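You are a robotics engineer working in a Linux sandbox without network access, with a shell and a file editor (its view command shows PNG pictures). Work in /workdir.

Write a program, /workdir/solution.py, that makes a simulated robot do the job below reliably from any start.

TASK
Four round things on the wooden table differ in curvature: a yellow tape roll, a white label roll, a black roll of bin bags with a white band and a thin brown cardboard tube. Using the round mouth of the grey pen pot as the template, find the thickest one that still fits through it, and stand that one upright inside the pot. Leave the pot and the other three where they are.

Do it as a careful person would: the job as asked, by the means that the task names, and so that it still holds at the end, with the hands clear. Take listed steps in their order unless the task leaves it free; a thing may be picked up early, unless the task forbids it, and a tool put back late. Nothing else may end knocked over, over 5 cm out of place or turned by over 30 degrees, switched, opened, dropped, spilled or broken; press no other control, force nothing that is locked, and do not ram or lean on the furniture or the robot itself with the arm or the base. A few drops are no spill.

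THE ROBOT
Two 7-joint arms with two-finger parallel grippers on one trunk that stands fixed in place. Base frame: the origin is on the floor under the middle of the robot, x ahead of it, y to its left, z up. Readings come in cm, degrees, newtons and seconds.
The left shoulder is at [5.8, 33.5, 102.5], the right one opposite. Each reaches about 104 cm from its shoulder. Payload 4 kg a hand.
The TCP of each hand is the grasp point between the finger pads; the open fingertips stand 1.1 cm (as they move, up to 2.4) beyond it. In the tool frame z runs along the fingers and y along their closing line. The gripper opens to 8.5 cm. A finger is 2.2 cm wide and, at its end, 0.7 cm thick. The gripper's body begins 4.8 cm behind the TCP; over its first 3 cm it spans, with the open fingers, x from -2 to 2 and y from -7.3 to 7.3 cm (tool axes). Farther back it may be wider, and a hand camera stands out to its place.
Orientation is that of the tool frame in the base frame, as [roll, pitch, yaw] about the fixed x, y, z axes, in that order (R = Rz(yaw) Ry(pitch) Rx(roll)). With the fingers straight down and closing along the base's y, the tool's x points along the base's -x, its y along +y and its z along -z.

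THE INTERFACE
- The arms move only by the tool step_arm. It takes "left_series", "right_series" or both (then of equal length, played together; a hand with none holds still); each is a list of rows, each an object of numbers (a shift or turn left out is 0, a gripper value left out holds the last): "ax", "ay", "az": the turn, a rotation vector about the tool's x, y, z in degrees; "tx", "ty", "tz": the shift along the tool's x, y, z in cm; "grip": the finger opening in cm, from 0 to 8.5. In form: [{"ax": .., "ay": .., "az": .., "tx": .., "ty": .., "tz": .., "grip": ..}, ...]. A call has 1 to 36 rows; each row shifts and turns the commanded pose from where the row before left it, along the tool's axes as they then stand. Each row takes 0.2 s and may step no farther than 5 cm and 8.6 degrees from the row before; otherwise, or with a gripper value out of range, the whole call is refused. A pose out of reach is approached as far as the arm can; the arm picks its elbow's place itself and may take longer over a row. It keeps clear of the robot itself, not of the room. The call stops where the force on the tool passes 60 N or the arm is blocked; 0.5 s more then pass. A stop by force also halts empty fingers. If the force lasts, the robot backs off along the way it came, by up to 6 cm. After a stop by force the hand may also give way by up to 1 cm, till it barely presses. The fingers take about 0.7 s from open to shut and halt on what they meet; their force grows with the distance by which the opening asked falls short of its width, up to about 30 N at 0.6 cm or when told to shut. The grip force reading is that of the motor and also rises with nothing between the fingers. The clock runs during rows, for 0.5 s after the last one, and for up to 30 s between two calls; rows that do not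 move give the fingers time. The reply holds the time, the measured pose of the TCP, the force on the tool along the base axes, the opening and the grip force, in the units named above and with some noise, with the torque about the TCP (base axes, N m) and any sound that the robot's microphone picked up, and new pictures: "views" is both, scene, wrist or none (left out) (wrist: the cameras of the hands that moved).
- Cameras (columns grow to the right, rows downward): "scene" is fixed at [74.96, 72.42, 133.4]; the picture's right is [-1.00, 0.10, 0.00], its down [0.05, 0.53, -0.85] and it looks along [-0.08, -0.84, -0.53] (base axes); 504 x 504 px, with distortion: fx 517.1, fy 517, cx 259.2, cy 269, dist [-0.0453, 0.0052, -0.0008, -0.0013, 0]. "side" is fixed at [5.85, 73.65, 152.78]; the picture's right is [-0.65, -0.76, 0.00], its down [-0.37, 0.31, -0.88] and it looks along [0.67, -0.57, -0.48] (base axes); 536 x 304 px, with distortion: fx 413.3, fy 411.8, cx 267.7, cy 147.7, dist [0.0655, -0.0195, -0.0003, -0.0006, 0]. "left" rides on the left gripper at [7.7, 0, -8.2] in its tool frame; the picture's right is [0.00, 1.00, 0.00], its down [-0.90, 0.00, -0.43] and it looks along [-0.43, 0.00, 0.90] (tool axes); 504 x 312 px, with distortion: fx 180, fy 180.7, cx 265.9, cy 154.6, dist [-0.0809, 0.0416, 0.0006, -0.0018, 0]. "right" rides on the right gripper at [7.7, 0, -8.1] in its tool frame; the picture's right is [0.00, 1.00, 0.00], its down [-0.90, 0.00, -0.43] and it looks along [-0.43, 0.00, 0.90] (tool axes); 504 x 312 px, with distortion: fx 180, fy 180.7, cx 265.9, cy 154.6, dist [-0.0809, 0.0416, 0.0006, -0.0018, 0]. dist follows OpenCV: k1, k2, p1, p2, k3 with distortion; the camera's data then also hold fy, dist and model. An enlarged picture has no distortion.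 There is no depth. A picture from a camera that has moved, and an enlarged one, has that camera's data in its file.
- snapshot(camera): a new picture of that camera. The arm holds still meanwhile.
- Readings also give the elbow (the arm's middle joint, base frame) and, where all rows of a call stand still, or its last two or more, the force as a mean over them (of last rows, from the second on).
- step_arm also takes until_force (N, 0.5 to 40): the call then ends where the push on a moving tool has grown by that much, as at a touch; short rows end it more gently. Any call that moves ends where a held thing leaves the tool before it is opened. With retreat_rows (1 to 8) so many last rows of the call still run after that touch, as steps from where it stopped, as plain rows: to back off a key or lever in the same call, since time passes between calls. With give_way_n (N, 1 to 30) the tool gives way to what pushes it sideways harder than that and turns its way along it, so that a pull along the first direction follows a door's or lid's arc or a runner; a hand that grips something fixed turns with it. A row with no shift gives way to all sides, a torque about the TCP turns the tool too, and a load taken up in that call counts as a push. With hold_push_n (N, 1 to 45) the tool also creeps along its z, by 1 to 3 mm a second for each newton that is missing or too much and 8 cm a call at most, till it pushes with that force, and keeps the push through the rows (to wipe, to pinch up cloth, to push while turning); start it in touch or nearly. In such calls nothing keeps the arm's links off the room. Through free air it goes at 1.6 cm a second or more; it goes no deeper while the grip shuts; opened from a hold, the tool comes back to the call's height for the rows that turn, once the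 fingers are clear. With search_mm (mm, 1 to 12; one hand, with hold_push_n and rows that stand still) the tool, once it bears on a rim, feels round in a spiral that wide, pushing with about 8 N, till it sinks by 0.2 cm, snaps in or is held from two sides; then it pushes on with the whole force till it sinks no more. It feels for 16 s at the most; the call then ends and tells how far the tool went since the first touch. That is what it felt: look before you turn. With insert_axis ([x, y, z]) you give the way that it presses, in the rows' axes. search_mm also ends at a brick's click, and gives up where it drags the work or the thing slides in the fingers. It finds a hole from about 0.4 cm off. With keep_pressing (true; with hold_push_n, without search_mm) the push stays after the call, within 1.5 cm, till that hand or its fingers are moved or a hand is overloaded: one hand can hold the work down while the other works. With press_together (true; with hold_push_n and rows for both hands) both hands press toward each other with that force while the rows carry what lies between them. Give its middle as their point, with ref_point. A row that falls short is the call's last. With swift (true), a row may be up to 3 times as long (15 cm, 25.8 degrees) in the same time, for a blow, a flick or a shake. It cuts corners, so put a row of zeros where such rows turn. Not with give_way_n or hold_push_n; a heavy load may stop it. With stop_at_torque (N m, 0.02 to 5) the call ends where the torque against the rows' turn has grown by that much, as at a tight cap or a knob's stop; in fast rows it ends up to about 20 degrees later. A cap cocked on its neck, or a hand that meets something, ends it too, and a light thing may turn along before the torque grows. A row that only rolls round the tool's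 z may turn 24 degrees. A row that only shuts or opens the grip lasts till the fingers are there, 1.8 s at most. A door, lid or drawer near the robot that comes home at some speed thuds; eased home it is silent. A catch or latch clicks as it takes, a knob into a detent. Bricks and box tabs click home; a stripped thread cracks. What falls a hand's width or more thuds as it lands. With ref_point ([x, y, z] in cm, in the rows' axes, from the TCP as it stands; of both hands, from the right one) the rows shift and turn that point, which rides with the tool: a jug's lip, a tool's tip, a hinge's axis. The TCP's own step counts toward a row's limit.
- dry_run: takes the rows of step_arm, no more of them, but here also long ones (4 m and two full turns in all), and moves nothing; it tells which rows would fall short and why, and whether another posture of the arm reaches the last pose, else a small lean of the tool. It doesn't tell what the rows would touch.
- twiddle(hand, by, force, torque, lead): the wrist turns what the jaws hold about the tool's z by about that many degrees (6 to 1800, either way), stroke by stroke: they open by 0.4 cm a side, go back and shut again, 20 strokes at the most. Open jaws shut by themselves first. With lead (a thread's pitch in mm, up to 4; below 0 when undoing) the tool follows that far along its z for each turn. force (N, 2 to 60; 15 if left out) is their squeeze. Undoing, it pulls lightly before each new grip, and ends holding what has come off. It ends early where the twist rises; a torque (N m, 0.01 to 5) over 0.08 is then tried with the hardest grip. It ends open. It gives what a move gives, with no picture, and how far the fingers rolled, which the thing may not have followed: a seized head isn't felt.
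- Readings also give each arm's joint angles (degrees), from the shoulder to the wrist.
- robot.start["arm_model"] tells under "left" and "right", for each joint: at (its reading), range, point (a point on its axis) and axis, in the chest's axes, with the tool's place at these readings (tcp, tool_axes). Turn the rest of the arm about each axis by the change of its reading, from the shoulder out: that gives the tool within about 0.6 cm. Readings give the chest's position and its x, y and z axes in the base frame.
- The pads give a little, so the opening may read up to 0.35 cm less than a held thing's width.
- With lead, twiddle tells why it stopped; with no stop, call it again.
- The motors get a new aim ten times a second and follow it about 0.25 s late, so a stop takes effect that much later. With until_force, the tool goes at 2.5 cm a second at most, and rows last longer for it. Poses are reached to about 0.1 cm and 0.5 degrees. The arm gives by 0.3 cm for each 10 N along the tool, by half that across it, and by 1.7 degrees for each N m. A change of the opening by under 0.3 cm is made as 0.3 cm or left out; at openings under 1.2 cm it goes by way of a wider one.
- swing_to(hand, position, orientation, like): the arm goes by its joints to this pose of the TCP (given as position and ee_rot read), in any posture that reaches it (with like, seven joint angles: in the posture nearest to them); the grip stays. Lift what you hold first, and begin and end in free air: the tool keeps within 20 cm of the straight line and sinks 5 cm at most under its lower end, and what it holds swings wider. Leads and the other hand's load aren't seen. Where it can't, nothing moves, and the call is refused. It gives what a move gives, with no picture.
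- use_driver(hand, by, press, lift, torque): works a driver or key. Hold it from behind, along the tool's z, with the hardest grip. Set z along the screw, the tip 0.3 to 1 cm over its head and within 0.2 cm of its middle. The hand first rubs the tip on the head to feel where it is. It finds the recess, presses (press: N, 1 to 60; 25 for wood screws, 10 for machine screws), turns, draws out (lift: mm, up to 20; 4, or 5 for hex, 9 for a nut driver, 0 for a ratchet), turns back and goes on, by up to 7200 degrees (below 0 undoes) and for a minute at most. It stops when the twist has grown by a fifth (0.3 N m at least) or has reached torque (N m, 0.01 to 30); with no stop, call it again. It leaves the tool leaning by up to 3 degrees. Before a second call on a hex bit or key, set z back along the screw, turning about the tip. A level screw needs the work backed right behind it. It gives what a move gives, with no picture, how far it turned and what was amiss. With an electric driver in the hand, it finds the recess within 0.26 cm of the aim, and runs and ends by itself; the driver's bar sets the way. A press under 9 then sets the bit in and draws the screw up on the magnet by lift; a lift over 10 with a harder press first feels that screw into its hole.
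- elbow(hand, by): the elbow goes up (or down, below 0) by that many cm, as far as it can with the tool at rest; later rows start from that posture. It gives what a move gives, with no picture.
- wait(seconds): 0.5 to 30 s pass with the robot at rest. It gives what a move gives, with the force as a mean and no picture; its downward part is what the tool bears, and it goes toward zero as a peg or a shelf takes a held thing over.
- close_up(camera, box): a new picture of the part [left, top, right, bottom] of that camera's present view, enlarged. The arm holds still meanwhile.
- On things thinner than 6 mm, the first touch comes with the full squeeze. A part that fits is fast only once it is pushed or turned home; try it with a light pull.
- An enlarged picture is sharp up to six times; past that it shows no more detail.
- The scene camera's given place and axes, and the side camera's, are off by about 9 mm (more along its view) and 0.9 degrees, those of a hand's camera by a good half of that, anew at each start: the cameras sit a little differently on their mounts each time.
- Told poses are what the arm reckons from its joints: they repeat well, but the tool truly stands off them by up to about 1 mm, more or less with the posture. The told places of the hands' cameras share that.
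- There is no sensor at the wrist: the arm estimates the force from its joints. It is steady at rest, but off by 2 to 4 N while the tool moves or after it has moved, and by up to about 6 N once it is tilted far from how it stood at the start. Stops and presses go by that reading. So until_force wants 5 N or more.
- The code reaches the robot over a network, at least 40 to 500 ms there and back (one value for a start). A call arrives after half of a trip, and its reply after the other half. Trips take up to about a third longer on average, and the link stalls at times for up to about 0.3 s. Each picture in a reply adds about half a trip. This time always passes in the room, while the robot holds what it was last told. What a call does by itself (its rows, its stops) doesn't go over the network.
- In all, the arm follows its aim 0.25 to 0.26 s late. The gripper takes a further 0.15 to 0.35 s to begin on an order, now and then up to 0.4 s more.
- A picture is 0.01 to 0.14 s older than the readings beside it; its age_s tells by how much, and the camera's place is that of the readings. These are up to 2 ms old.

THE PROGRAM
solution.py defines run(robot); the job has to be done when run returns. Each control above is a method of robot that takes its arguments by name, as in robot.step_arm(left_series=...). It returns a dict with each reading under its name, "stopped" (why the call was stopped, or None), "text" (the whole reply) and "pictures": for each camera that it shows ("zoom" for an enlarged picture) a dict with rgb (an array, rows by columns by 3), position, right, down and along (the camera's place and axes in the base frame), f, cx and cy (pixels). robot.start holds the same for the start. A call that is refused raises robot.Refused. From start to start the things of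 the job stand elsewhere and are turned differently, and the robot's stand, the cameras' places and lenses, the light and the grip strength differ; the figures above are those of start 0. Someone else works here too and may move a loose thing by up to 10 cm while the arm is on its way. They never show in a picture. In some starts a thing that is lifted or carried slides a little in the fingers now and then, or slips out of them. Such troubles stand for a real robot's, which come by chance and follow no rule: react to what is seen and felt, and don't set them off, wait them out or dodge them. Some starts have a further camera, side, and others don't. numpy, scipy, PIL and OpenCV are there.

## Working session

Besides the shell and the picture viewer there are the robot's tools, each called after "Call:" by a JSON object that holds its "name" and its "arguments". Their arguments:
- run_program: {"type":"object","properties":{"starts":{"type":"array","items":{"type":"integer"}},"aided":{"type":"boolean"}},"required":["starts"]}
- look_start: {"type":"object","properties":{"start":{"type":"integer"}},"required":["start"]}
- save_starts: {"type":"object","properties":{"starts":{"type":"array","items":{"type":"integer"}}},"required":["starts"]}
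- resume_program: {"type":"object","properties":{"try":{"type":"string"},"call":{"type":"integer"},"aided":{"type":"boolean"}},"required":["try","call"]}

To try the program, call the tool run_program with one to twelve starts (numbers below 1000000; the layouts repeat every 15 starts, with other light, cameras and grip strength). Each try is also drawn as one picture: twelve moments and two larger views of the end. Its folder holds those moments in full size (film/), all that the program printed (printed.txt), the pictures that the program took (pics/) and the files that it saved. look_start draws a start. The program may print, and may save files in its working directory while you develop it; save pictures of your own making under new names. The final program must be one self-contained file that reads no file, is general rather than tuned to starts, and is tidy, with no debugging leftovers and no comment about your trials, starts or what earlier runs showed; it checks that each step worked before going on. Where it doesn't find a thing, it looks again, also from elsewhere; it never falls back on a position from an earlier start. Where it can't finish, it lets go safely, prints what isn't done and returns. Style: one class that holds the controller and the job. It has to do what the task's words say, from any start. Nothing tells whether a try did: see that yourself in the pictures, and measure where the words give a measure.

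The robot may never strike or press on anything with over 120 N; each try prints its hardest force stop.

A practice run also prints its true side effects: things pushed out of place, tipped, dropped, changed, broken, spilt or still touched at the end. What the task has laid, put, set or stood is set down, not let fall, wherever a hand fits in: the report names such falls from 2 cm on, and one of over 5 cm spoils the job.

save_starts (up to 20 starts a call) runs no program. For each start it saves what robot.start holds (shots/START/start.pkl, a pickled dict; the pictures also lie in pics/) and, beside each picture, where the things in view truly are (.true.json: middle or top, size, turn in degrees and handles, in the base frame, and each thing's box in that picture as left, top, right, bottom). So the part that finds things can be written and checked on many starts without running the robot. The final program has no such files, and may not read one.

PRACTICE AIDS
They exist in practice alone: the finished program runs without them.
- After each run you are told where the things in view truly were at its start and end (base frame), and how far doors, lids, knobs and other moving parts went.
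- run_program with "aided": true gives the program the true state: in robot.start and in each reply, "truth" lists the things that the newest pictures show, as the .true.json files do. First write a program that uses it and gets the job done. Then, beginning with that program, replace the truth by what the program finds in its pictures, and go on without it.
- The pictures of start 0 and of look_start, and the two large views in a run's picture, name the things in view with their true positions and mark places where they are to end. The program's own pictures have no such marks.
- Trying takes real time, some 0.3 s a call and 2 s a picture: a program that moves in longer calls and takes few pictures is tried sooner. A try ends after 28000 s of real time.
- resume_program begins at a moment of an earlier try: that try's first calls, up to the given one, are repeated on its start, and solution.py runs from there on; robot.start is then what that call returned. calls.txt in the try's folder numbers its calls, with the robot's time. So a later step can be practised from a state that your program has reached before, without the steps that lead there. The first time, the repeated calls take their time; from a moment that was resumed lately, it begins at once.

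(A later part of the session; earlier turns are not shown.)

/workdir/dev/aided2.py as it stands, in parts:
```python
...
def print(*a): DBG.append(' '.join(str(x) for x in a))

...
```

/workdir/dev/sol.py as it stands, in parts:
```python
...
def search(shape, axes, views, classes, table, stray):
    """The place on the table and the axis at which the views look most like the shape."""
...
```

View /workdir/runs/019_start218/film.png

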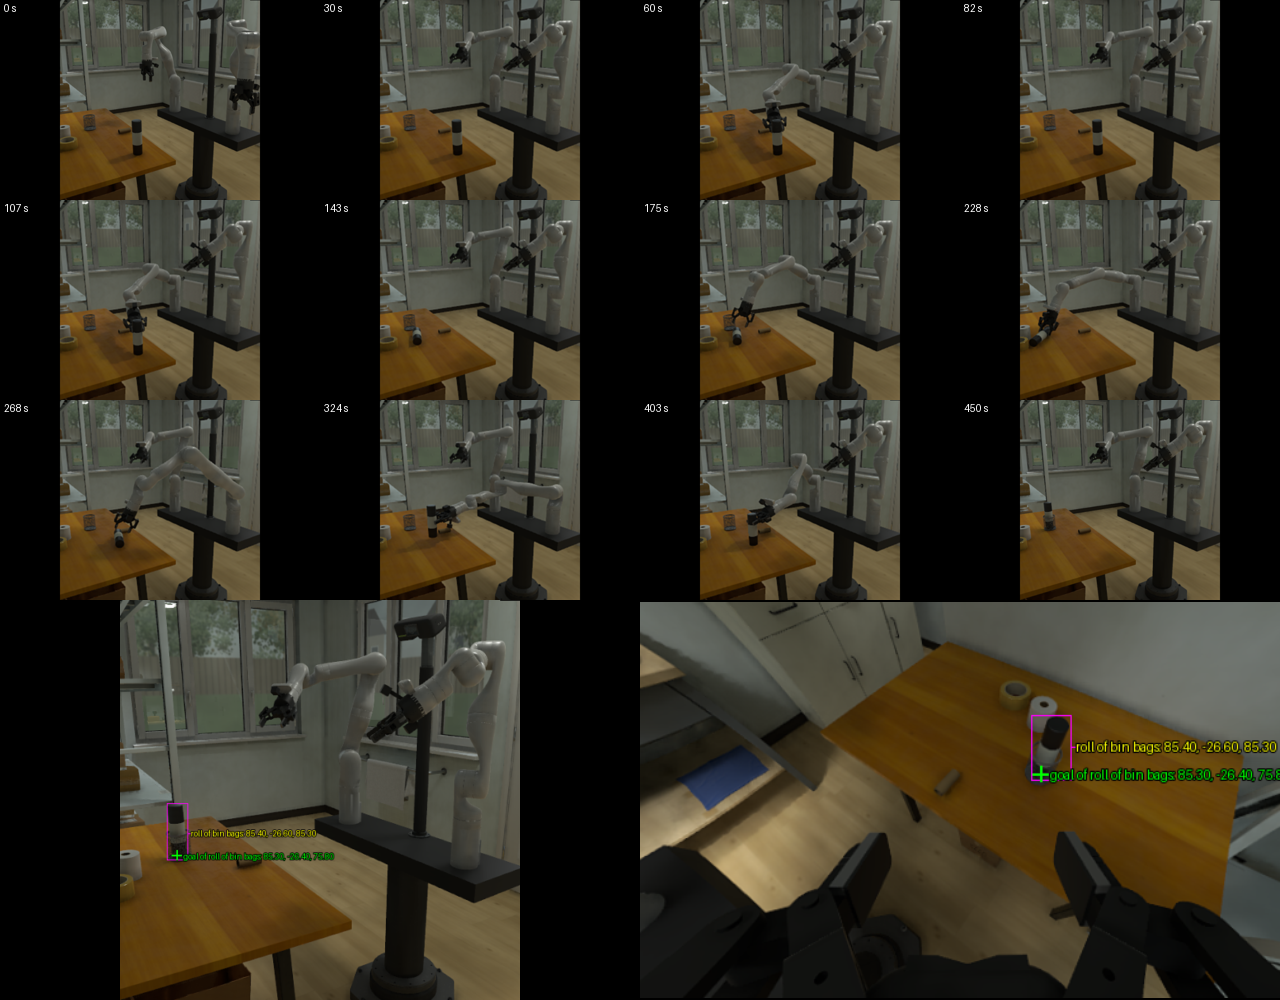

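```bash
cd /workdir && cat src/a_head.py src/c_plan.py
```

```text
"""Stand the thickest round thing that fits through the pen pot's mouth upright in the pot.

Both hand cameras measure the mouth and the four things by fitting cylinders to their outlines.
One hand then takes the chosen thing near its upper end while the other hand's camera watches
it, so that a slide in the fingers is corrected and a dropped thing is found and taken again.
Lengths are in cm, angles in degrees, places in the base frame.
"""
import itertools
from types import SimpleNamespace as Record

import cv2
import numpy as np
from scipy import ndimage
from scipy.spatial.transform import Rotation

UP = np.array([0.0, 0.0, 1.0])
SIDE = {"left": 1, "right": -1}
OTHER = {"left": "right", "right": "left"}

# How the things look. The rough radius and length only shape the search; both are measured.
# "tint" is how far a thing's colour stands off the wood's.
KINDS = {
    "bags": Record(name="roll of bin bags", radius=2.5, length=19.0, tint=0.8, bevel=0.25),
    "labels": Record(name="label roll", radius=4.0, length=8.0, tint=0.9, bevel=0.0),
    "pot": Record(name="pen pot", radius=4.0, length=10.0, tint=0.6, bevel=0.0),
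    "tape": Record(name="tape roll", radius=5.5, length=5.0, tint=0.2, bevel=0.0),
    "tube": Record(name="cardboard tube", radius=1.5, length=8.0, tint=0.35, bevel=0.0),
}
BAND = (-0.186, 0.186)      # the white band's edges, in lengths from the middle of the bag roll
USUAL_TABLE_HEIGHT = 75.0   # where the search for the table top begins

OPEN = 8.5
GRIP_DEPTH = 5.0            # from the roll's upper end down to the finger pads
STAND_OFF = 10.0            # from the grasp back to the last look
HOVER_HEIGHT = 33.0         # over the table, where the arm may swing freely
CARRY_HEIGHT = 4.5          # of the carried roll's foot over the table
RIM_CLEARANCE = 4.0         # of its foot over the pot's rim
BESIDE_POT = 4.0            # gap to the pot while the roll is raised
EASY_REACH = 70.0           # from a shoulder, where a hand can come from any side
UPRIGHT = 8.0               # the most tilt at which the roll counts as upright
FALLEN = 20.0               # the tilt from which the roll has to be righted first
MOST_HANDLINGS = 25

# Where a hand's camera overlooks the table: x, y outward, z, heading inward and pitch of the fingers.
LOOKOUTS = ((45, 30, 120, 32, 36), (56, 17, 124, 0, 48), (54, 42, 122, 50, 46), (42, 22, 122, -5, 52))


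# ---------------------------------------------------------------------------- geometry

def unit(vector):
    return vector / np.maximum(np.linalg.norm(vector, axis=-1, keepdims=True), 1e-9)


def ramp(values, zero, one):
    return np.clip((values - zero) / (one - zero), 0.0, 1.0)


def wrap(degrees):
    return (degrees + 180.0) % 360.0 - 180.0


def turn(axis, degrees):
    return Rotation.from_rotvec(np.radians(degrees) * unit(np.asarray(axis, float))).as_matrix()


def direction(heading, rise=0.0):
    heading, rise = np.broadcast_arrays(np.radians(heading), np.radians(rise))
    return np.stack([np.cos(heading) * np.cos(rise), np.sin(heading) * np.cos(rise), np.sin(rise)], axis=-1)


def bearing(vector):
    return np.degrees(np.arctan2(vector[..., 1], vector[..., 0]))


def level_distance(first, second):
    return np.linalg.norm(first[..., :2] - second[..., :2], axis=-1)


def at_height(spot, height):
    return np.array([spot[0], spot[1], height])


def tool_axes(heading, pitch, camera_on_top=True):
    """Tool axes with the fingers `pitch` below the horizon and a level closing line."""
    z = direction(heading, -pitch)
    x = direction(heading, 90.0 - pitch) * (1 if camera_on_top else -1)
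    return np.stack([x, np.cross(z, x), z], axis=-1)


def across(axis):
    """Two unit vectors square to an axis and to each other."""
    first = unit(np.cross(axis, UP if abs(axis[2]) < 0.9 else [1.0, 0.0, 0.0]))
    return first, np.cross(axis, first)


def changed(record, **fields):
    return Record(**{**vars(record), **fields})


def tilt(body):
    return np.degrees(np.arccos(min(1.0, abs(body.axis[2]))))


def foot(body):
    return body.centre - body.axis * body.length / 2


def half_height(body):
    return abs(body.axis[2]) * body.length / 2 + np.hypot(*body.axis[:2]) * body.radius


def head_first(body, before):
    """The body with its axis from foot to head; one that has toppled has fallen away from its foot."""
    if tilt(body) < 70:
        headward = UP
    else:
        headward = before.axis if tilt(before) > 45 else (body.centre - foot(before)) * [1, 1, 0]
    return changed(body, axis=body.axis if body.axis @ headward >= 0 else -body.axis)


def gap_to(body, points):
    """Distance of points from a solid cylinder."""
    offsets = points - body.centre
    along = offsets @ body.axis
    radial = np.linalg.norm(offsets - along[..., None] * body.axis, axis=-1)
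    return np.hypot(np.maximum(np.abs(along) - body.length / 2, 0), np.maximum(radial - body.radius, 0))


def hand_boxes(opening):
    """The hand as boxes (low corner, high corner) in the tool frame; the camera comes last."""
    half = opening / 2
    tip = 1.1 + np.interp(opening, [0.0, 5.0, 7.0, 8.5], [1.3, 1.0, 0.55, 0.0])
    boxes = []
    for sign in (1, -1):
        for x, y, z in ((1.1, (half, half + 0.8), (tip - 3.8, tip)),
                        (2.0, (half - 0.5, half + 3.1), (-9.0, tip - 3.8))):
            low, high = sorted(sign * np.array(y))
            boxes.append([[-x, low, z[0]], [x, high, z[1]]])
    boxes += [[[-2.0, -4.3, -9.5], [2.0, 4.3, -4.8]],
              [[-3.9, -4.0, -34.0], [3.9, 4.0, -9.5]],
              [[-5.8, -2.0, -12.0], [-2.0, 2.0, -8.0]],
              [[3.8, -4.7, -17.5], [8.6, 4.7, -13.8]],
              [[4.0, -1.8, -13.0], [10.0, 1.8, -7.8]]]
    return np.array(boxes)


# ---------------------------------------------------------------------------- arm and way

def arm_geometry(start, hand):
    """An arm's shoulder, joint ranges and link lengths, from the robot's own model."""
    model = start["arm_model"][hand]
    shoulder, elbow, wrist, tcp = np.array(model["point"][1::2] + [model["tcp"]])
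    return Record(side=SIDE[hand], shoulder=shoulder + start["chest position"], limits=np.array(model["range"]),
                  upper=np.linalg.norm(elbow - shoulder), fore=np.linalg.norm(wrist - elbow),
                  hand=np.linalg.norm(tcp - wrist))


def zyz_angles(matrices):
    return np.degrees([np.arctan2(matrices[..., 1, 2], matrices[..., 0, 2]),
                       np.arccos(np.clip(matrices[..., 2, 2], -1, 1)),
                       np.arctan2(matrices[..., 2, 1], -matrices[..., 2, 0])])


def joint_angles(arm, positions, axes, swivel, flip):
    """Joint angles for tool poses, with the elbow `swivel` outward of upright and either wrist bend."""
    to_wrist = positions - arm.hand * axes[..., 2] - arm.shoulder
    line = unit(to_wrist)
    span = np.clip(np.linalg.norm(to_wrist, axis=-1, keepdims=True), 12.0, arm.upper + arm.fore - 0.01)
    outward = unit(np.cross(UP, line))
    bulge = (np.cos(np.radians(swivel)) * np.cross(line, outward)
             + np.sin(np.radians(swivel)) * arm.side * outward)
    cosine = (arm.upper ** 2 + span ** 2 - arm.fore ** 2) / (2 * arm.upper * span)
    upper = cosine * line + np.sqrt(1 - cosine ** 2) * bulge
    fore = unit(span * line - arm.upper * upper)
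    hinge = np.cross(bulge, line)
    a, b, c = zyz_angles(np.stack([np.cross(hinge, upper), hinge, upper], axis=-1))
    back = np.abs(c) > 90
    forearm = np.stack([np.cross(hinge, fore), hinge, fore], axis=-2)
    d, e, f = zyz_angles(forearm @ axes * [-1, -1, 1])
    bend = np.degrees(np.arccos(np.clip(np.sum(upper * fore, axis=-1), -1, 1)))
    return wrap(np.stack([-arm.side * (a + 180 * back), np.where(back, -b, b), arm.side * (c + 180 * back), bend,
                          arm.side * (d + 180 * flip), -e if flip else e, arm.side * (f + 180 * flip)], axis=-1))


def ease(arm, joints):
    """By how many degrees ways [..., pose, joint] keep off the joints' ends and the singular postures."""
    joints = np.unwrap(joints, period=360, axis=-2)
    room = np.minimum(joints - arm.limits[:, 0], arm.limits[:, 1] - joints).min(axis=-1) - 4
    bent = np.minimum.reduce([np.abs(joints[..., 1]) - 3, joints[..., 3] - 18, np.abs(joints[..., 5]) - 12])
    return np.minimum(room, bent).min(axis=-1)


def hand_clearance(positions, axes, opening, things):
    """The least gap between the hand at these poses and the things."""
    boxes = hand_boxes(opening)
    points = np.concatenate([skin(thing, 4) for thing in things])
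    local = ((points - positions[:, None]) @ axes)[:, :, None]
    return np.linalg.norm(np.maximum(np.maximum(boxes[:, 0] - local, local - boxes[:, 1]), 0), axis=-1).min()


def hand_depth(axes, opening):
    """How far the hand reaches below its TCP."""
    return -(hand_boxes(opening) * axes[2]).min(axis=1).sum(axis=1).min()


def room_round(spots, things, table_corners):
    """Level distances of spots from the nearest thing and from the table's edge."""
    gaps = [gap_to(thing, np.concatenate([spots, np.full_like(spots[..., :1], thing.centre[2])], axis=-1))
            for thing in things]
    inward = unit(np.roll(table_corners, -1, axis=0) - table_corners)[:, ::-1] * [-1, 1]
    inside = spots @ inward.T - np.sum(table_corners * inward, axis=1)
    return np.min(gaps, axis=0, initial=np.inf), inside.min(axis=-1)


def find_route(start, goals, drawbacks, radius, things, table_corners, shoulder):
    """Spots along a short, gently bent way to one of the goals, wide of the things and the edge.

    A goal's drawback counts like so many cm of way.
    """
    share = np.linspace(0, 1, 25)[:, None]
    routes = []
    for goal, middle, aside in itertools.product(goals, (0.2, 0.5, 0.8), range(-36, 37, 4)):
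        via = start + middle * (goal - start) + aside * unit(goal - start)[::-1] * [-1, 1]
        routes.append((1 - share) ** 2 * start + 2 * share * (1 - share) * via + share ** 2 * goal)
    routes = np.array(routes)
    gap, edge = room_round(routes, things, table_corners)
    reach = level_distance(routes, shoulder)
    risk = (100 * ramp(gap - radius, 2, 0) + 3 * ramp(gap - radius, 12, 0) ** 2 + 3 * ramp(edge, 18, 0) ** 2
            + 100 * ramp(edge, 4, 0) + 20 * ramp(reach, 93, 103) + 10 * ramp(reach, 60, 50))
    steps = np.linalg.norm(np.diff(routes, axis=1), axis=-1)
    best = np.argmin(np.sum(steps * (1 + risk[:, 1:]), axis=1) + 5 * risk[:, -1]
                     + np.repeat(drawbacks, len(routes) // len(goals)))
    return Record(spots=routes[best], covered=np.r_[0, np.cumsum(steps[best])],
                  open=gap[best].min() > np.clip(gap[best, 0] - 0.1, radius - 0.5, radius + 1.0))


def grip_depth(roll, pitch):
    """How far below its upper end the roll can be held without that end meeting the palm."""
    pitch = np.radians(pitch)
    return min(GRIP_DEPTH, (4.3 - roll.radius * np.cos(pitch)) / max(np.sin(pitch), 0.01))


def way_rows(poses, speed):
    """step_arm rows through poses at up to `speed` cm a second, starting and ending softly."""
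    positions = np.array([pose[0] for pose in poses])
    turns = Rotation.from_matrix([pose[1] for pose in poses])
    twists = (turns[:-1].inv() * turns[1:]).as_rotvec()
    spans = np.maximum(np.linalg.norm(np.diff(positions, axis=0), axis=1),
                       0.6 * np.degrees(np.linalg.norm(twists, axis=1))) + 1e-6
    share = np.linspace(0, 1, int(1.3 * spans.sum() / (0.2 * speed)) + 3)
    share = 0.4 * share + 0.6 * share ** 2 * (3 - 2 * share)
    marks = np.interp(share * spans.sum(), np.r_[0, np.cumsum(spans)], np.arange(len(poses)))
    legs = np.minimum(marks.astype(int), len(spans) - 1)
    part = (marks - legs)[:, None]
    places = positions[legs] + part * (positions[legs + 1] - positions[legs])
    frames = turns[legs] * Rotation.from_rotvec(part * twists[legs])
    steps = np.hstack([frames[:-1].inv().apply(np.diff(places, axis=0)),
                       (frames[:-1].inv() * frames[1:]).as_rotvec(degrees=True)])
    return [dict(zip(("tx", "ty", "tz", "ax", "ay", "az"), step)) for step in steps.tolist()]
```

```bash
cd /workdir && sed -n 1,420p src/d_job.py
```

```text
# ---------------------------------------------------------------------------- the job

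class PotFitter:
    """Drives the robot through the job. A step that goes wrong raises RuntimeError."""

    def __init__(self, robot):
        self.robot = robot
        self.readings = dict(robot.start)
        self.arms = {hand: arm_geometry(robot.start, hand) for hand in SIDE}
        self.fixes = {hand: np.zeros(6) for hand in SIDE}   # corrections of the camera mounts
        self.wide = {}                                      # each hand's latest whole view
        self.table = USUAL_TABLE_HEIGHT
        self.table_corners = None
        self.things = {}
        self.mouth = None
        self.chosen = None
        self.worker = None                                  # the hand that is away from its lookout
        self.held = None                                    # the held roll, in the tool frame
        self.failed = []                                    # stand-offs tried since the last good grasp

    # ------------------------------------------------------------------ moving

    def call(self, control, **arguments):
        reply = getattr(self.robot, control)(**arguments)
        self.readings.update(reply)
        return reply

    def pose(self, hand):
        angles = self.readings[f"{hand}_ee_rot"]
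        return (np.array(self.readings[f"{hand}_position"], float),
                Rotation.from_euler("xyz", angles, degrees=True).as_matrix())

    def opening(self, hand):
        return self.readings[f"{hand}_width"]

    def holds_roll(self):
        return self.held is not None and abs(self.opening(self.worker) - 2 * self.held.radius) < 0.7

    def check_hold(self, stop=None):
        if self.held is not None and (not self.holds_roll() or "left the tool" in (stop or "")):
            raise RuntimeError("the roll slipped out of the fingers")

    def play(self, hand, poses, speed, **options):
        """Run the hand through the poses once; tell why it stopped, if it did."""
        rows = way_rows([self.pose(hand), *poses], speed)
        for first in range(0, len(rows), 36):
            stop = self.call("step_arm", **{f"{hand}_series": rows[first:first + 36]}, **options)["stopped"]
            self.check_hold(stop)
            if stop:
                return stop
        return None

    def settle(self, hand):
        """Wait till the arm has caught up with its aim."""
        for _ in range(8):
            before = self.pose(hand)[0]
            self.call("wait", seconds=0.5)
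            if np.linalg.norm(self.pose(hand)[0] - before) < 0.15:
                return

    def move(self, hand, *poses, speed=15.0):
        """Go through the poses and make sure that the last is reached."""
        poses = list(poses)
        for _ in range(4):
            stop = self.play(hand, poses, speed)
            position, axes = self.pose(hand)
            askew = np.degrees(Rotation.from_matrix(axes.T @ poses[-1][1]).magnitude())
            if not stop and np.linalg.norm(position - poses[-1][0]) < 0.4 and askew < 1.5:
                return
            if (stop and "force" in stop) or np.linalg.norm(self.readings[f"{hand}_contact_force"]) > 20:
                raise RuntimeError(f"the {hand} hand met something")
            self.settle(hand)
            nearest = np.argmin([np.linalg.norm(pose[0] - position) for pose in poses])
            poses, speed = poses[nearest:] if stop else poses[-1:], max(speed / 2, 1.0)
        raise RuntimeError(f"the {hand} hand fell short of its pose")

    def lift(self, rise):
        """Raise the working hand; an outstretched arm can only do so slowly."""
        position, axes = self.pose(self.worker)
        reach = level_distance(position, self.arms[self.worker].shoulder)
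        self.move(self.worker, (position + rise * UP, axes), speed=np.interp(reach, [93, 97], [8.0, 1.2]))

    def swing(self, hand, pose, like):
        """Go to a pose through free air; where no way is found, try again from a little higher."""
        angles = Rotation.from_matrix(pose[1]).as_euler("xyz", degrees=True)
        goal = dict(hand=hand, position=pose[0].tolist(), orientation=angles.tolist())
        try:
            self.call("swing_to", like=like.tolist(), **goal)
        except self.robot.Refused:
            position, axes = self.pose(hand)
            nearer = position + 8 * unit(self.lookout(hand)[0] + 10 * UP - position)
            self.play(hand, [(nearer, axes)], 15.0)
            self.call("swing_to", like=like.tolist(), **goal)
        if np.linalg.norm(self.pose(hand)[0] - pose[0]) > 3:
            raise RuntimeError(f"the {hand} arm did not finish its swing")

    def set_fingers(self, opening):
        self.call("step_arm", **{f"{self.worker}_series": [{"grip": opening}]})

    def lookout(self, hand, variant=0):
        """A pose from which the hand's camera overlooks the table."""
        x, y, z, heading, pitch = LOOKOUTS[variant]
        return np.array([x, SIDE[hand] * y, z], float), tool_axes(-SIDE[hand] * heading, pitch)

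    def to_lookouts(self, variant=0):
        """Take both hands to their lookouts, the working one first."""
        for hand in sorted(SIDE, key=lambda name: name != self.worker):
            pose = self.lookout(hand, variant)
            if np.linalg.norm(self.pose(hand)[0] - pose[0]) > 1:
                self.swing(hand, pose, joint_angles(self.arms[hand], *pose, 0, False))
        self.worker = None

    # ------------------------------------------------------------------ looking

    def screens(self, camera):
        """The hands and forearms, as far as they can block this camera's view."""
        parts = []
        for hand, arm in self.arms.items():
            position, axes = self.pose(hand)
            parts.append((position, axes, hand_boxes(self.opening(hand))[:-1 if hand == camera else None]))
            wrist = position - arm.hand * axes[:, 2]
            along = unit(self.readings[f"{hand}_elbow"] - wrist)
            forearm = np.array([[[-4, -4, 0], [4, 4, arm.fore]]])
            parts.append((wrist, np.column_stack([*across(along), along]), forearm))
        return parts

    def picture(self, hand, body=None):
        """A whole view of a hand's camera, or a close-up of a body; None if that shows nothing."""
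        if body is None:
            picture = self.call("snapshot", camera=hand)["pictures"][hand]
        else:
            wide = self.wide[hand]
            if wide is None or not in_sight(wide, skin(body, 3)).any():
                return None
            pixels = project(wide, skin(changed(body, radius=body.radius + 2.5, length=body.length + 4)))
            low, high = np.maximum(pixels.min(axis=0), 0), np.minimum(pixels.max(axis=0), wide.size)
            if min(high - low) < 12:
                return None
            box = np.r_[low, high].astype(int).tolist()
            picture = self.call("close_up", camera=hand, box=box)["pictures"]["zoom"]
        view = make_view(picture, hand, self.screens(hand))
        view = view and remounted(view, self.fixes[hand])
        if body is None:
            self.wide[hand] = view
        return view

    def pictures(self, hands, body=None):
        return [view for view in (self.picture(hand, body) for hand in hands) if view]

    def survey(self):
        """Measure all things, the table and the camera mounts.

        Each camera looks once from under its hand and once from over it, which tells the errors
        of its mount apart from the places of the things.
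        """
        for hand, side in SIDE.items():
            position, axes = self.pose(hand)
            raised = at_height(position, max(position[2], USUAL_TABLE_HEIGHT + HOVER_HEIGHT + 4))
            from_under = np.array([54.0, side * 24.0, 121.0]), tool_axes(-side * 25.0, 62.0, False)
            self.play(hand, [(raised, axes), from_under], 18.0)
        shapes = [Record(kind=kind, radius=usual.radius, length=usual.length) for kind, usual in KINDS.items()]
        bodies, sightings, latest = {}, [], {}
        for look in range(len(LOOKOUTS) + 1):
            if look:
                self.to_lookouts(look - 1)
            for body in spot_things(self.pictures(SIDE), shapes, self.table):
                kind = body.kind
                if kind not in latest or np.linalg.norm(bodies[latest[kind]].centre - body.centre) > 4.5:
                    latest[kind] = (kind, look)
                bodies[latest[kind]] = body
                sightings += [(latest[kind], changed(view, look=look)) for view in self.pictures(SIDE, body)]
            if not look:
                continue
            bodies, fixes, self.table = fit_scene(bodies, sightings, self.table)
            seen = {key: [] for key in bodies}
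            for key, view in sightings:
                view = remounted(view, fixes[view.hand])
                if agreement(bodies[key], view) > 0.5:
                    seen[key].append(view)
            confirmed = {key[0]: key for key in bodies if len(seen[key]) >= 2}
            if len(confirmed) == len(KINDS):
                break
        self.fixes = fixes
        self.things = {kind: bodies[confirmed[kind]] for kind in KINDS if kind in confirmed}
        for kind in KINDS.keys() - confirmed.keys():
            print(f"The {KINDS[kind].name} was not found.")
        if "pot" not in confirmed:
            raise RuntimeError("there is no mouth to compare the things with")
        self.mouth = mouth_diameter(self.things["pot"], seen[confirmed["pot"]])
        self.to_lookouts()
        self.table_corners = table_outline(self.pictures(SIDE), self.table)

    def choose(self):
        """The thickest thing that passes through the pot's mouth."""
        widths = {kind: 2 * body.radius for kind, body in self.things.items() if kind != "pot"}
        print(f"The mouth is {self.mouth:.1f} cm wide; "
              + ", ".join(f"the {KINDS[kind].name} {width:.1f}" for kind, width in widths.items()) + ".")
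        fitting = [kind for kind, width in widths.items() if width < self.mouth]
        if not fitting:
            raise RuntimeError("none of the things found fits through the mouth")
        self.chosen = max(fitting, key=widths.get)
        print(f"The thickest that fits is the {KINDS[self.chosen].name}.")
        if self.roll.length < self.things["pot"].length + GRIP_DEPTH + 2:
            raise RuntimeError("it is too short to be held while it is stood in the pot")

    @property
    def roll(self):
        """The chosen thing as it was last seen, in the base frame."""
        if self.held is None:
            return self.things[self.chosen]
        position, axes = self.pose(self.worker)
        return changed(self.held, centre=position + axes @ self.held.centre, axis=axes @ self.held.axis)

    @property
    def others(self):
        return [body for kind, body in self.things.items() if kind != self.chosen]

    @property
    def watchers(self):
        return [hand for hand in SIDE if hand != self.worker]

    def views_of_roll(self, region):
        """The working hand's whole view and the watchers' close-ups, less what the pot hides."""
        views = self.pictures([self.worker] if self.worker else []) + self.pictures(self.watchers, region)
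        return [screened(view, self.things["pot"]) for view in views]

    def confirm_roll(self, guess):
        """The roll's exact pose near a guess, resting or leaning; None if it is not there."""
        views = self.views_of_roll(guess)
        fits = [fit_pose(guess, views, 2.5, self.table)]
        if len(views) > 1:
            fits.append(fit_pose(fit_pose(guess, views, 2.5), views, 1.0))
        scores = [agreement(body, *views) - doubt for body, doubt in zip(fits, (0.0, 0.1))]
        return fits[np.argmax(scores)] if max(scores) > 0.45 else None

    def confirm(self, guess):
        """Another thing's exact pose near a guess, or None; a new place has to show clearly."""
        views = [screened(view, self.roll) for view in self.pictures(self.watchers, guess)]
        body = fit_pose(guess, views, 2.5, self.table)
        needed = 0.5 if level_distance(body.centre, self.things[body.kind].centre) < 1 else 0.7
        return body if any(agreement(body, view) > needed for view in views) else None

    def watch_others(self):
        """Follow up any of the other things that shows in a new place; tell if one did."""
        views = self.pictures(self.watchers)
        moved = False
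        for known in sorted(self.others, key=lambda body: body.kind != "pot"):
            rest = [body for body in self.others if body is not known]
            for guess in spot_things(views, [known], self.table, [self.roll, *rest], stray=16.0):
                vacant = all(gap_to(body, guess.centre) > 0 for body in rest)
                if vacant and guess.score > 0.5 and level_distance(guess.centre, known.centre) > 1.8:
                    self.things[known.kind] = self.confirm(known) or self.confirm(guess) or known
                    moved |= level_distance(self.things[known.kind].centre, known.centre) > 1
        return moved

    def watch_pot(self):
        """Make sure of the pot's place, following it if it has been moved; tell if it was seen."""
        pot = self.confirm(self.things["pot"])
        if pot is None and self.watch_others():
            pot = self.confirm(self.things["pot"])
        self.things["pot"] = pot or self.things["pot"]
        return pot is not None

    def find_roll(self):
        """Look for the roll all over the table, in the pot and on its rim; tell if it was seen."""
        guesses = spot_things(self.pictures(SIDE), [self.roll], self.table)
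        pot = self.things["pot"]
        for level in (self.table, self.table + pot.length):
            guesses.append(changed(self.roll, centre=at_height(pot.centre, level + self.roll.length / 2), axis=UP))
        for guess in guesses:
            roll = self.confirm_roll(guess)
            if roll:
                self.things[self.chosen] = head_first(roll, self.roll)
                return True
        return False

    def review(self):
        """See anew where everything is, from other lookouts if need be."""
        roll_seen = pot_seen = False
        for variant in range(len(LOOKOUTS)):
            self.to_lookouts(variant)
            roll_seen = roll_seen or self.find_roll()
            self.watch_others()
            pot_seen = pot_seen or self.watch_pot()
            if roll_seen and pot_seen:
                self.to_lookouts()
                return
        raise RuntimeError(f"the {'pot' if roll_seen else 'roll'} is nowhere to be seen")

    def take_as_held(self, roll):
        position, axes = self.pose(self.worker)
        self.held = changed(roll, centre=(roll.centre - position) @ axes, axis=roll.axis @ axes)

    def grip_left(self):
        """How much of the held roll is above the middle of the finger pads."""
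        return self.held.centre @ self.held.axis + self.held.length / 2

    def watch_held(self):
        """See how the roll sits in the fingers: it may have slid along itself or pivoted."""
        roll = self.roll
        position, axes = self.pose(self.worker)
        views = self.views_of_roll(changed(roll, centre=roll.centre - 2 * roll.axis, length=roll.length + 4))

        def support(body):
            return agreement(body, *views)

        def shifted(slide, pivot):
            pivoted = turn(axes[:, 1], pivot)
            return changed(roll, centre=position + pivoted @ (roll.centre - slide * roll.axis - position),
                           axis=pivoted @ roll.axis)

        best = fit_pose(roll, views, 0.5, lean=0.001)
        for stride, pivots, lean in ((0.3, [0], 0.001), (0.5, range(-30, 31, 3), 0.3)):
            if support(best) > 0.75:
                break
            changes = itertools.product(np.arange(-2.0, self.grip_left() + 1.0, stride), pivots)
            guesses = sorted((shifted(*change) for change in changes), key=support)[-4:]
            fitted = max((fit_pose(guess, views, 1.0, lean=lean) for guess in guesses), key=support)
            if support(fitted) > support(best) + 0.08:
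                best = fitted
        if support(best) < 0.3:
            self.call("wait", seconds=0.5)
            self.check_hold()
            raise RuntimeError("the roll cannot be made out in the fingers")
        self.take_as_held(best)

    def headway(self):
        """The height of the roll's lowest point over the table."""
        return self.roll.centre[2] - half_height(self.roll) - self.table

    def foot_in_pot(self):
        return level_distance(foot(self.roll), self.things["pot"].centre) < self.mouth / 2 and self.headway() < 2

    # ------------------------------------------------------------------ planning

    def route(self, hand, start, spot):
        """The way over the table to a spot, or else to where beside the pot a fall does least harm."""
        pot, shoulder = self.things["pot"], self.arms[hand].shoulder
        goals, drawbacks = [spot], [0.0]
        if spot is None:
            away = bearing(start - pot.centre) + np.arange(0, 360, 20)
            goals = (pot.centre + (pot.radius + self.roll.radius + BESIDE_POT) * direction(away))[:, :2]
            gap, edge = room_round(goals, [body for body in self.others if body is not pot], self.table_corners)
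            drawbacks = 25 * (ramp(gap, 22, 4) + ramp(edge, 22, 4) + ramp(level_distance(goals, shoulder), 72, 95))
        return find_route(start[:2], goals, drawbacks, self.roll.radius, self.others, self.table_corners, shoulder)

    def free_spot(self, near, room=14.0):
        """A spot close by with that much room round it, or as much as there is."""
        spots = near[:2] + np.array(list(itertools.product(np.arange(-16.0, 17, 2), repeat=2)))
        gap, edge = room_round(spots, self.others, self.table_corners)
        return spots[np.argmax(np.minimum(np.minimum(gap, edge), room) - 0.45 * level_distance(spots, near))]

    def merit(self, hand, positions, axes, swivel, flip):
        """How well the arm follows ways [..., pose] while clear of the other hand; bad below 0."""
        arm = self.arms[hand]
        watcher = self.lookout(OTHER[hand])[0]
        apart = np.min([np.linalg.norm(positions - back * axes[..., 2] - watcher, axis=-1).min(axis=-1)
                        for back in (0, arm.hand / 2, arm.hand)], axis=0)
        room = ease(arm, joint_angles(arm, positions, axes, swivel, flip))
        return np.minimum(np.minimum(room, 3 * (apart - 17)), 22)

    def way_in(self, grasp, axes):
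        """Positions [..., pose] of the hover, the last look and the grasp."""
        stand_off = grasp - STAND_OFF * axes[..., 2]
        rise = self.table + HOVER_HEIGHT - stand_off[..., 2:]
        hover = stand_off + rise * (UP - 0.35 * unit(stand_off * [1, 1, 0]))
        return np.stack([hover, stand_off, np.broadcast_to(grasp, hover.shape)], axis=-2)

    def plan_carry(self, spot=None):
        """The best hand and grasp for carrying the standing roll into the pot or to a spot."""
        roll, pot = self.roll, self.things["pot"]
        goal = pot.centre[:2] if spot is None else spot
        high = pot.length + RIM_CLEARANCE if spot is None else CARRY_HEIGHT
        skews = np.array(list(itertools.product(range(-90, 91, 15), repeat=2)), float)
        plans = []
        for hand in SIDE:
            shoulder, watcher = self.arms[hand].shoulder, self.lookout(OTHER[hand])[0]
            route = self.route(hand, roll.centre, spot).spots[::4]
            spots = np.array([route[0], *route, route[-1], goal, goal])
            rises = np.r_[0, np.full(len(route), CARRY_HEIGHT), high, high, 0]
            share = np.r_[0, np.linspace(0, 1, len(route)), 1, 1, 1]
            headings = bearing(spots - shoulder[:2]) + skews[:, :1] * (1 - share) + skews[:, 1:] * share
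            hiding = ramp(np.abs(wrap(headings - bearing(spots - watcher[:2]))), 35, 10).max(axis=1)
            cost = (0.08 * np.abs(skews).sum(axis=1) + 0.05 * np.abs(skews[:, 0] - skews[:, 1]) + 10 * hiding
                    + 1.5 * np.maximum(level_distance(spots[[0, -1]], shoulder) - 92, 0).sum())
            for pitch in range(5, 46, 5):
                axes = tool_axes(headings, pitch)
                carried = np.column_stack([spots, foot(roll)[2] + rises + roll.length - grip_depth(roll, pitch)])
                positions = np.concatenate([self.way_in(carried[0], axes[:, 0])[:, :2],
                                            np.broadcast_to(carried, (*headings.shape, 3)),
                                            self.way_in(carried[-1], axes[:, -1])[:, 1::-1]], axis=1)
                axes = axes[:, [0, 0, *range(len(spots)), -1, -1]]
                merits = self.merit(hand, positions, axes, 0, True)
                plans += [Record(hand=hand, positions=positions[i], axes=axes[i], swivel=0, flip=True, spot=spot,
                                 opening=OPEN, skew=skews[i, 1], worth=merits[i] - cost[i] - 0.25 * abs(pitch - 20))
                          for i in np.flatnonzero(merits > 0)]
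        return self.first_clear(plans)

    def grasps_from_above(self, askew):
        """The ways in which the fingers can straddle the fallen roll, clear of the table and the things.

        Fingers that stand askew swing the roll into line as they shut.
        """
        roll = self.roll
        opening = OPEN if askew else min(OPEN, 2 * roll.radius + 2.2)
        places = [(0.0, pitch) for pitch in (0, 10, 20, 30)]
        places += [(roll.length / 2 - grip_depth(roll, pitch), pitch) for pitch in range(8, 73, 8)]
        for end, (offset, pitch), lean, camera in itertools.product((1, -1), places, (-24, -12, 0, 12, 24), (1, -1)):
            axis = end * roll.axis
            inward = turn(axis, lean) @ unit(axis * axis[2] - UP)
            closing = np.cross(inward, axis)
            axes = np.column_stack([camera * axis, camera * closing, inward])
            axes = turn(UP, askew) @ turn(closing, -pitch) @ axes
            position = roll.centre + offset * axis
            depth = max(hand_depth(axes, width) for width in (opening, 2 * roll.radius))
            shy = max(0.0, self.table + 0.4 + depth - position[2]) / -inward[2]
            position = position - shy * inward
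            way = self.way_in(position, axes)
            if shy < 1.4 and hand_clearance(way, axes, opening, self.others) > 0.4:
                yield Record(way=way, axes=axes, opening=opening, cost=0.15 * abs(lean) + 0.1 * abs(pitch - 20))
```

```bash
cd /workdir && sed -n '421,$p' src/d_job.py
```

```text
    def plan_turning(self, spots, upright, askew=0):
        """The best hand and grasp for turning the fallen roll and setting it down at one of the spots."""
        roll = self.roll
        share, spins = np.linspace(0, 1, 10), np.arange(-180, 181, 20)
        rise = np.degrees(np.arccos(roll.axis[2])) - (0 if upright else 90)
        turns = np.array([[turn(UP, spin * part) @ turn(np.cross(roll.axis, UP), rise * part) for part in share]
                          for spin in spins] * len(spots))
        goals, spins = np.repeat(spots, len(spins), axis=0), np.tile(spins, len(spots))
        lines = turns @ roll.axis
        centres = np.zeros(lines.shape)
        centres[..., :2] = goals[:, None] + (1 - share[:, None]) ** 2 * (roll.centre[:2] - goals[:, None])
        centres[..., 2] = [self.table + CARRY_HEIGHT + half_height(changed(roll, axis=line)) for line in lines[0]]
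        cores = centres[:, :, None] + lines[:, :, None] * np.linspace(-0.45, 0.45, 9)[:, None] * roll.length
        cores[:, 0] = cores[:, -1] - CARRY_HEIGHT * UP
        gaps = np.min([gap_to(thing, cores) for thing in self.others], axis=(0, 3)) - roll.radius
        cost = 0.03 * np.abs(spins) + 10 * ramp(gaps[:, 0], 7, 0) + 60 * ramp(gaps.min(axis=1), 2, -1)
        if not upright:
            cost += 20 * np.abs(lines[:, -1, 0] + 0.4)   # crosswise, with its head nearer, it is easiest to right
        plans = []
        for grasp in self.grasps_from_above(askew):
            axes = (turns @ grasp.axes)[:, [0, 0, 0, *range(len(share)), -1, -1, -1]]
            carried = centres + turns @ (grasp.way[-1] - roll.centre)
            way_out = self.way_in(carried[:, -1] - CARRY_HEIGHT * UP, axes[:, -1])[:, ::-1]
            if axes[0, -1, 2, 2] > -0.08 or way_out[0, 0, 2] - hand_depth(axes[0, -1], grasp.opening) < self.table:
                continue
            positions = np.concatenate([np.broadcast_to(grasp.way, way_out.shape), carried, way_out], axis=1)
            for hand, swivel, flip in itertools.product(SIDE, (-25, 0, 25, 50), (False, True)):
                if self.merit(hand, grasp.way, axes[0, :3], swivel, flip) > 0:
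                    merits = self.merit(hand, positions, axes, swivel, flip)
                    worth = np.where(merits > 0, merits - cost - grasp.cost - 0.05 * abs(swivel), -np.inf)
                    plans += [Record(hand=hand, positions=positions[i], axes=axes[i], swivel=swivel, flip=flip,
                                     spot=goals[i], opening=grasp.opening, worth=worth[i])
                              for i in np.argsort(-worth)[:3] if worth[i] > -35]
        return self.first_clear(plans)

    def plan_righting(self):
        """Stand the fallen roll up; where neither arm can, first lay it down closer to the robot."""
        roll = self.roll
        closer = [self.free_spot(arm.shoulder + EASY_REACH * direction(bearing(roll.centre - arm.shoulder)))
                  for arm in self.arms.values()]
        plan = self.plan_turning([self.free_spot(roll.centre), *closer], True)
        for askew in (0, 14, -14, 28, -28):
            plan = plan or self.plan_turning(closer, False, askew)
        return plan

    def plan_next(self):
        """The next handling: into the pot, or up on its foot, or to where the other hand reaches it."""
        if tilt(self.roll) > FALLEN:
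            return self.plan_righting()
        return self.plan_carry() or self.plan_carry(self.free_spot(np.array([EASY_REACH + 8, 0.0])))

    def first_clear(self, plans):
        """The worthiest plan in which the hand keeps off the other things, unlike those that just failed."""
        def rank(plan):
            repeats = sum(np.linalg.norm(plan.positions[1] - stand_off) < 3 for stand_off in self.failed)
            return 8 * repeats - plan.worth

        close = None
        for plan in sorted(plans, key=rank)[:600]:
            gap = hand_clearance(plan.positions, plan.axes, plan.opening, self.others)
            if gap > 1.2:
                return plan
            if gap > 0.4 and close is None:
                close = plan
        return close

    # ------------------------------------------------------------------ handling

    def grasp(self, plan):
        """Close in on the roll in stages, with a look before each, and grip it."""
        hand, axes, planned = plan.hand, plan.axes[0], self.roll
        hover, stand_off, grasp = plan.positions[:3]
        self.worker = hand
        self.swing(hand, (hover, axes), joint_angles(self.arms[hand], hover, axes, plan.swivel, plan.flip))
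        if abs(self.opening(hand) - plan.opening) > 0.3:
            self.set_fingers(plan.opening)
        stages = [(stand_off, 15.0), ((stand_off + grasp) / 2, 7.0), (grasp, 7.0)]
        if tilt(planned) < FALLEN:
            stages.append((grasp, 3.0))   # only a standing roll still shows between the fingers
        for position, speed in stages:
            roll = self.confirm_roll(self.roll)
            if (roll is None or np.linalg.norm(roll.centre - planned.centre) > 1.5
                    or abs(roll.axis @ planned.axis) < np.cos(np.radians(8))):
                raise RuntimeError("the roll is no longer where it was")
            self.things[self.chosen] = roll
            if self.watch_others() and hand_clearance(plan.positions[:3], axes, plan.opening, self.others) < 0.4:
                raise RuntimeError("one of the things has been moved into the hand's way")
            goal = position + roll.centre - planned.centre
            if np.linalg.norm(goal - self.pose(hand)[0]) > 0.3:
                self.move(hand, (goal, axes), speed=speed)
        self.set_fingers(0.0)
        self.take_as_held(roll)
        midway = np.array([1.0, 0.0, 1.0])   # the pads have centred it along their closing line
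        self.held = changed(self.held, centre=self.held.centre * midway, axis=unit(self.held.axis * midway))
        if not self.holds_roll():
            raise RuntimeError("the fingers did not close on the roll")

    def holding_pose(self, spot, height, heading=None):
        """The tool pose at which the held roll is upright with its foot at this spot and height."""
        axes = self.pose(self.worker)[1]
        axes = turn(np.cross(self.roll.axis, UP), np.degrees(np.arccos(min(1.0, self.roll.axis[2])))) @ axes
        if heading is not None:
            axes = turn(UP, heading - bearing(axes[:, 2])) @ axes
        return at_height(spot, height) - axes @ foot(self.held), axes

    def carry(self, plan):
        """Take the roll low over the table and round the other things, in legs with a look after each."""
        hand, shoulder = self.worker, self.arms[self.worker].shoulder
        self.lift(CARRY_HEIGHT)
        for _ in range(12):
            self.watch_held()
            if self.grip_left() < GRIP_DEPTH / 2:
                raise RuntimeError("the roll has slid down in the fingers")
            self.watch_others()
            route = self.route(hand, foot(self.roll), plan.spot)
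            position, axes = self.pose(hand)
            skew = wrap(bearing(axes[:, 2]) - bearing(position - shoulder))
            if route.covered[-1] < 1.5 and abs(plan.skew - skew) < 5:
                return
            height = self.table + CARRY_HEIGHT
            if not route.open:
                height = max(thing.centre[2] + half_height(thing) for thing in self.others) + RIM_CLEARANCE
            if height - foot(self.roll)[2] > 1.5:
                self.lift(height - foot(self.roll)[2])
            count = int(np.ceil(len(route.spots) / np.ceil(route.covered[-1] / 18 + 0.01)))
            headings = bearing(route.spots - shoulder[:2]) + np.linspace(skew, plan.skew, len(route.spots))
            self.move(hand, *[self.holding_pose(spot, height, heading)
                              for spot, heading in zip(route.spots[1:count], headings[1:])], speed=9.0)
        raise RuntimeError("the roll did not get to its place")

    def bring_over_pot(self):
        """Raise the roll above the rim and line its foot up with the mouth."""
        for _ in range(8):
            pot = self.things["pot"]
            rim = pot.centre[2] + pot.length / 2
            off = level_distance(foot(self.roll), pot.centre)
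            if off < 0.25 and tilt(self.roll) < 2:
                return
            if foot(self.roll)[2] < rim + (0.7 if off < 1.5 else RIM_CLEARANCE - 1):
                self.lift(rim + RIM_CLEARANCE - foot(self.roll)[2])
                self.watch_others()
            else:
                self.move(self.worker, self.holding_pose(pot.centre, foot(self.roll)[2]), speed=10.0)
            self.watch_pot()
            self.watch_held()
        raise RuntimeError("the roll could not be lined up with the mouth")

    def touch_down(self):
        position, axes = self.pose(self.worker)
        self.play(self.worker, [(position - (self.headway() + 0.7) * UP, axes)], 4.0, until_force=7)

    def lower(self):
        """Lower the roll until it bears; tell if it got down to the table's level."""
        for _ in range(3):
            before = self.headway()
            self.touch_down()
            self.watch_held()
            if self.headway() < 1.5:
                return True
            if before - self.headway() < 0.5:
                break
        return False

    def stand_in_pot(self):
        """Lower the roll through the mouth; if it bears on the rim, line it up again."""
        for _ in range(3):
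            self.bring_over_pot()
            if self.lower():
                return
            self.lift(2.0)
            self.watch_pot()
            self.watch_held()
        raise RuntimeError("the roll does not go down into the pot")

    def set_on_table(self):
        """Lower the roll onto the table, plumb if it is to stand."""
        if 2 < tilt(self.roll) < 45:
            self.move(self.worker, self.holding_pose(self.roll.centre, self.table + CARRY_HEIGHT), speed=8.0)
            self.watch_held()
        if not self.lower():
            raise RuntimeError("the roll does not go down onto the table")

    def turn_roll(self, plan):
        """Lift the fallen roll a little and turn it as planned."""
        self.lift(plan.positions[3][2] - plan.positions[2][2])
        self.move(self.worker, *zip(plan.positions[4:-3], plan.axes[4:-3]), speed=12.0)
        self.watch_held()

    def put_down(self):
        """Set down a roll that is still held after a step went wrong."""
        if tilt(self.roll) < 30:
            self.play(self.worker, [self.holding_pose(foot(self.roll), foot(self.roll)[2])], 6.0)
        roll = self.roll
        aside = at_height(self.free_spot(roll.centre, roll.radius + 2.5) - roll.centre[:2], 0.0)
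        if aside.any() and gap_to(self.things["pot"], foot(roll) + UP) > 0:
            position, axes = self.pose(self.worker)
            self.play(self.worker, [(position + 2 * UP, axes), (position + 2 * UP + aside, axes)], 6.0)
        self.touch_down()

    def withdraw(self):
        """Open the working hand and take it back and up, clear of everything."""
        if self.worker is None:
            return
        if self.held is not None:
            self.things[self.chosen], self.held = self.roll, None
            self.set_fingers(OPEN)
        position, axes = self.pose(self.worker)
        if position[2] < self.table + HOVER_HEIGHT - 1:
            hover, stand_off, _ = self.way_in(position, axes)
            self.play(self.worker, [(stand_off, axes)], 8.0)
            self.move(self.worker, (hover, axes))
        if self.opening(self.worker) < OPEN - 0.3:
            self.set_fingers(OPEN)

    def handle_roll(self, plan):
        """Take the roll and bring it to rest where the plan says: on the table or in the pot."""
        self.failed.append(plan.positions[1])
        self.grasp(plan)
        self.failed.clear()
        if tilt(self.roll) > FALLEN:
            self.turn_roll(plan)
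        elif not self.foot_in_pot():
            self.carry(plan)
        if plan.spot is None:
            self.stand_in_pot()
        else:
            self.set_on_table()

    def attempt(self, step, *arguments):
        """Run a step; if it goes wrong, say why and tell so."""
        try:
            step(*arguments)
        except (RuntimeError, self.robot.Refused) as trouble:
            print(f"Setback: {trouble}.")
            return False
        return True

    def run(self):
        """Measure, choose, and handle the roll until both cameras see it upright in the pot."""
        if self.attempt(self.survey) and self.attempt(self.choose):
            for _ in range(MOST_HANDLINGS):
                plan = self.plan_next()
                if plan is None:
                    print("Setback: neither hand can take the roll where it is.")
                    break
                if not self.attempt(self.handle_roll, plan) and self.holds_roll():
                    self.attempt(self.put_down)
                self.attempt(self.withdraw)
                if not self.attempt(self.review):
                    break
                if self.foot_in_pot() and tilt(self.roll) < UPRIGHT:
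                    print(f"Done: the {KINDS[self.chosen].name} stands upright in the pot.")
                    return
        print("Not done: nothing is seen standing upright in the pot.")


def run(robot):
    PotFitter(robot).run()
```

```bash
cd /workdir && cat > dev/lying.py <<'E'
import glob,re,sys
import numpy as np
rows=[]
for f in sorted(glob.glob('/workdir/runs/*/dbg.txt')):
    run=f.split('/')[-2]
    if run[:3]<sys.argv[1]: continue
    L=open(f).read().splitlines()
    for i,l in enumerate(L):
        if l.startswith('> turn_roll'):
            m=re.search(r'grasp \[(.*?)\] z \[(.*?)\] end z \[(.*?)\]',l)
            g,z,ez=[np.array(x.split(),float) for x in m.groups()]
            # last roll
            for k in range(i,0,-1):
                if L[k].startswith('< confirm_roll <'):
                    c=np.array(re.search(r'bags \[(.*?)\]',L[k]).group(1).split(),float); h=float(re.search(r'head (-?\d+)',L[k]).group(1)); break
            a=np.array([np.cos(np.radians(h)),np.sin(np.radians(h)),0])
            d=g-c; off=d@a; shy=np.linalg.norm(d-off*a)
            lean=np.degrees(np.arctan2(abs(np.cross(a,[0,0,1])@z),-z[2]))
            out='?'
            for k in range(i+1,len(L)):
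                if L[k].startswith('! turn_roll'): out=L[k][12:70]; break
                if L[k].startswith('< watch_held'): out='ok '+re.search(r'in tool (\[.*?\])',L[k]).group(1); break
            rows.append((shy,run,off,lean,ez[2],out))
for r in sorted(rows): print('%.2f %s off %.1f lean %.0f endz %.2f %s'%r)
E
python3 dev/lying.py 009
```

```text
Traceback (most recent call last):
  File "/workdir/dev/lying.py", line 16, in <module>
    a=np.array([np.cos(np.radians(h)),np.sin(np.radians(h)),0])
                                  ^
NameError: name 'h' is not defined
```

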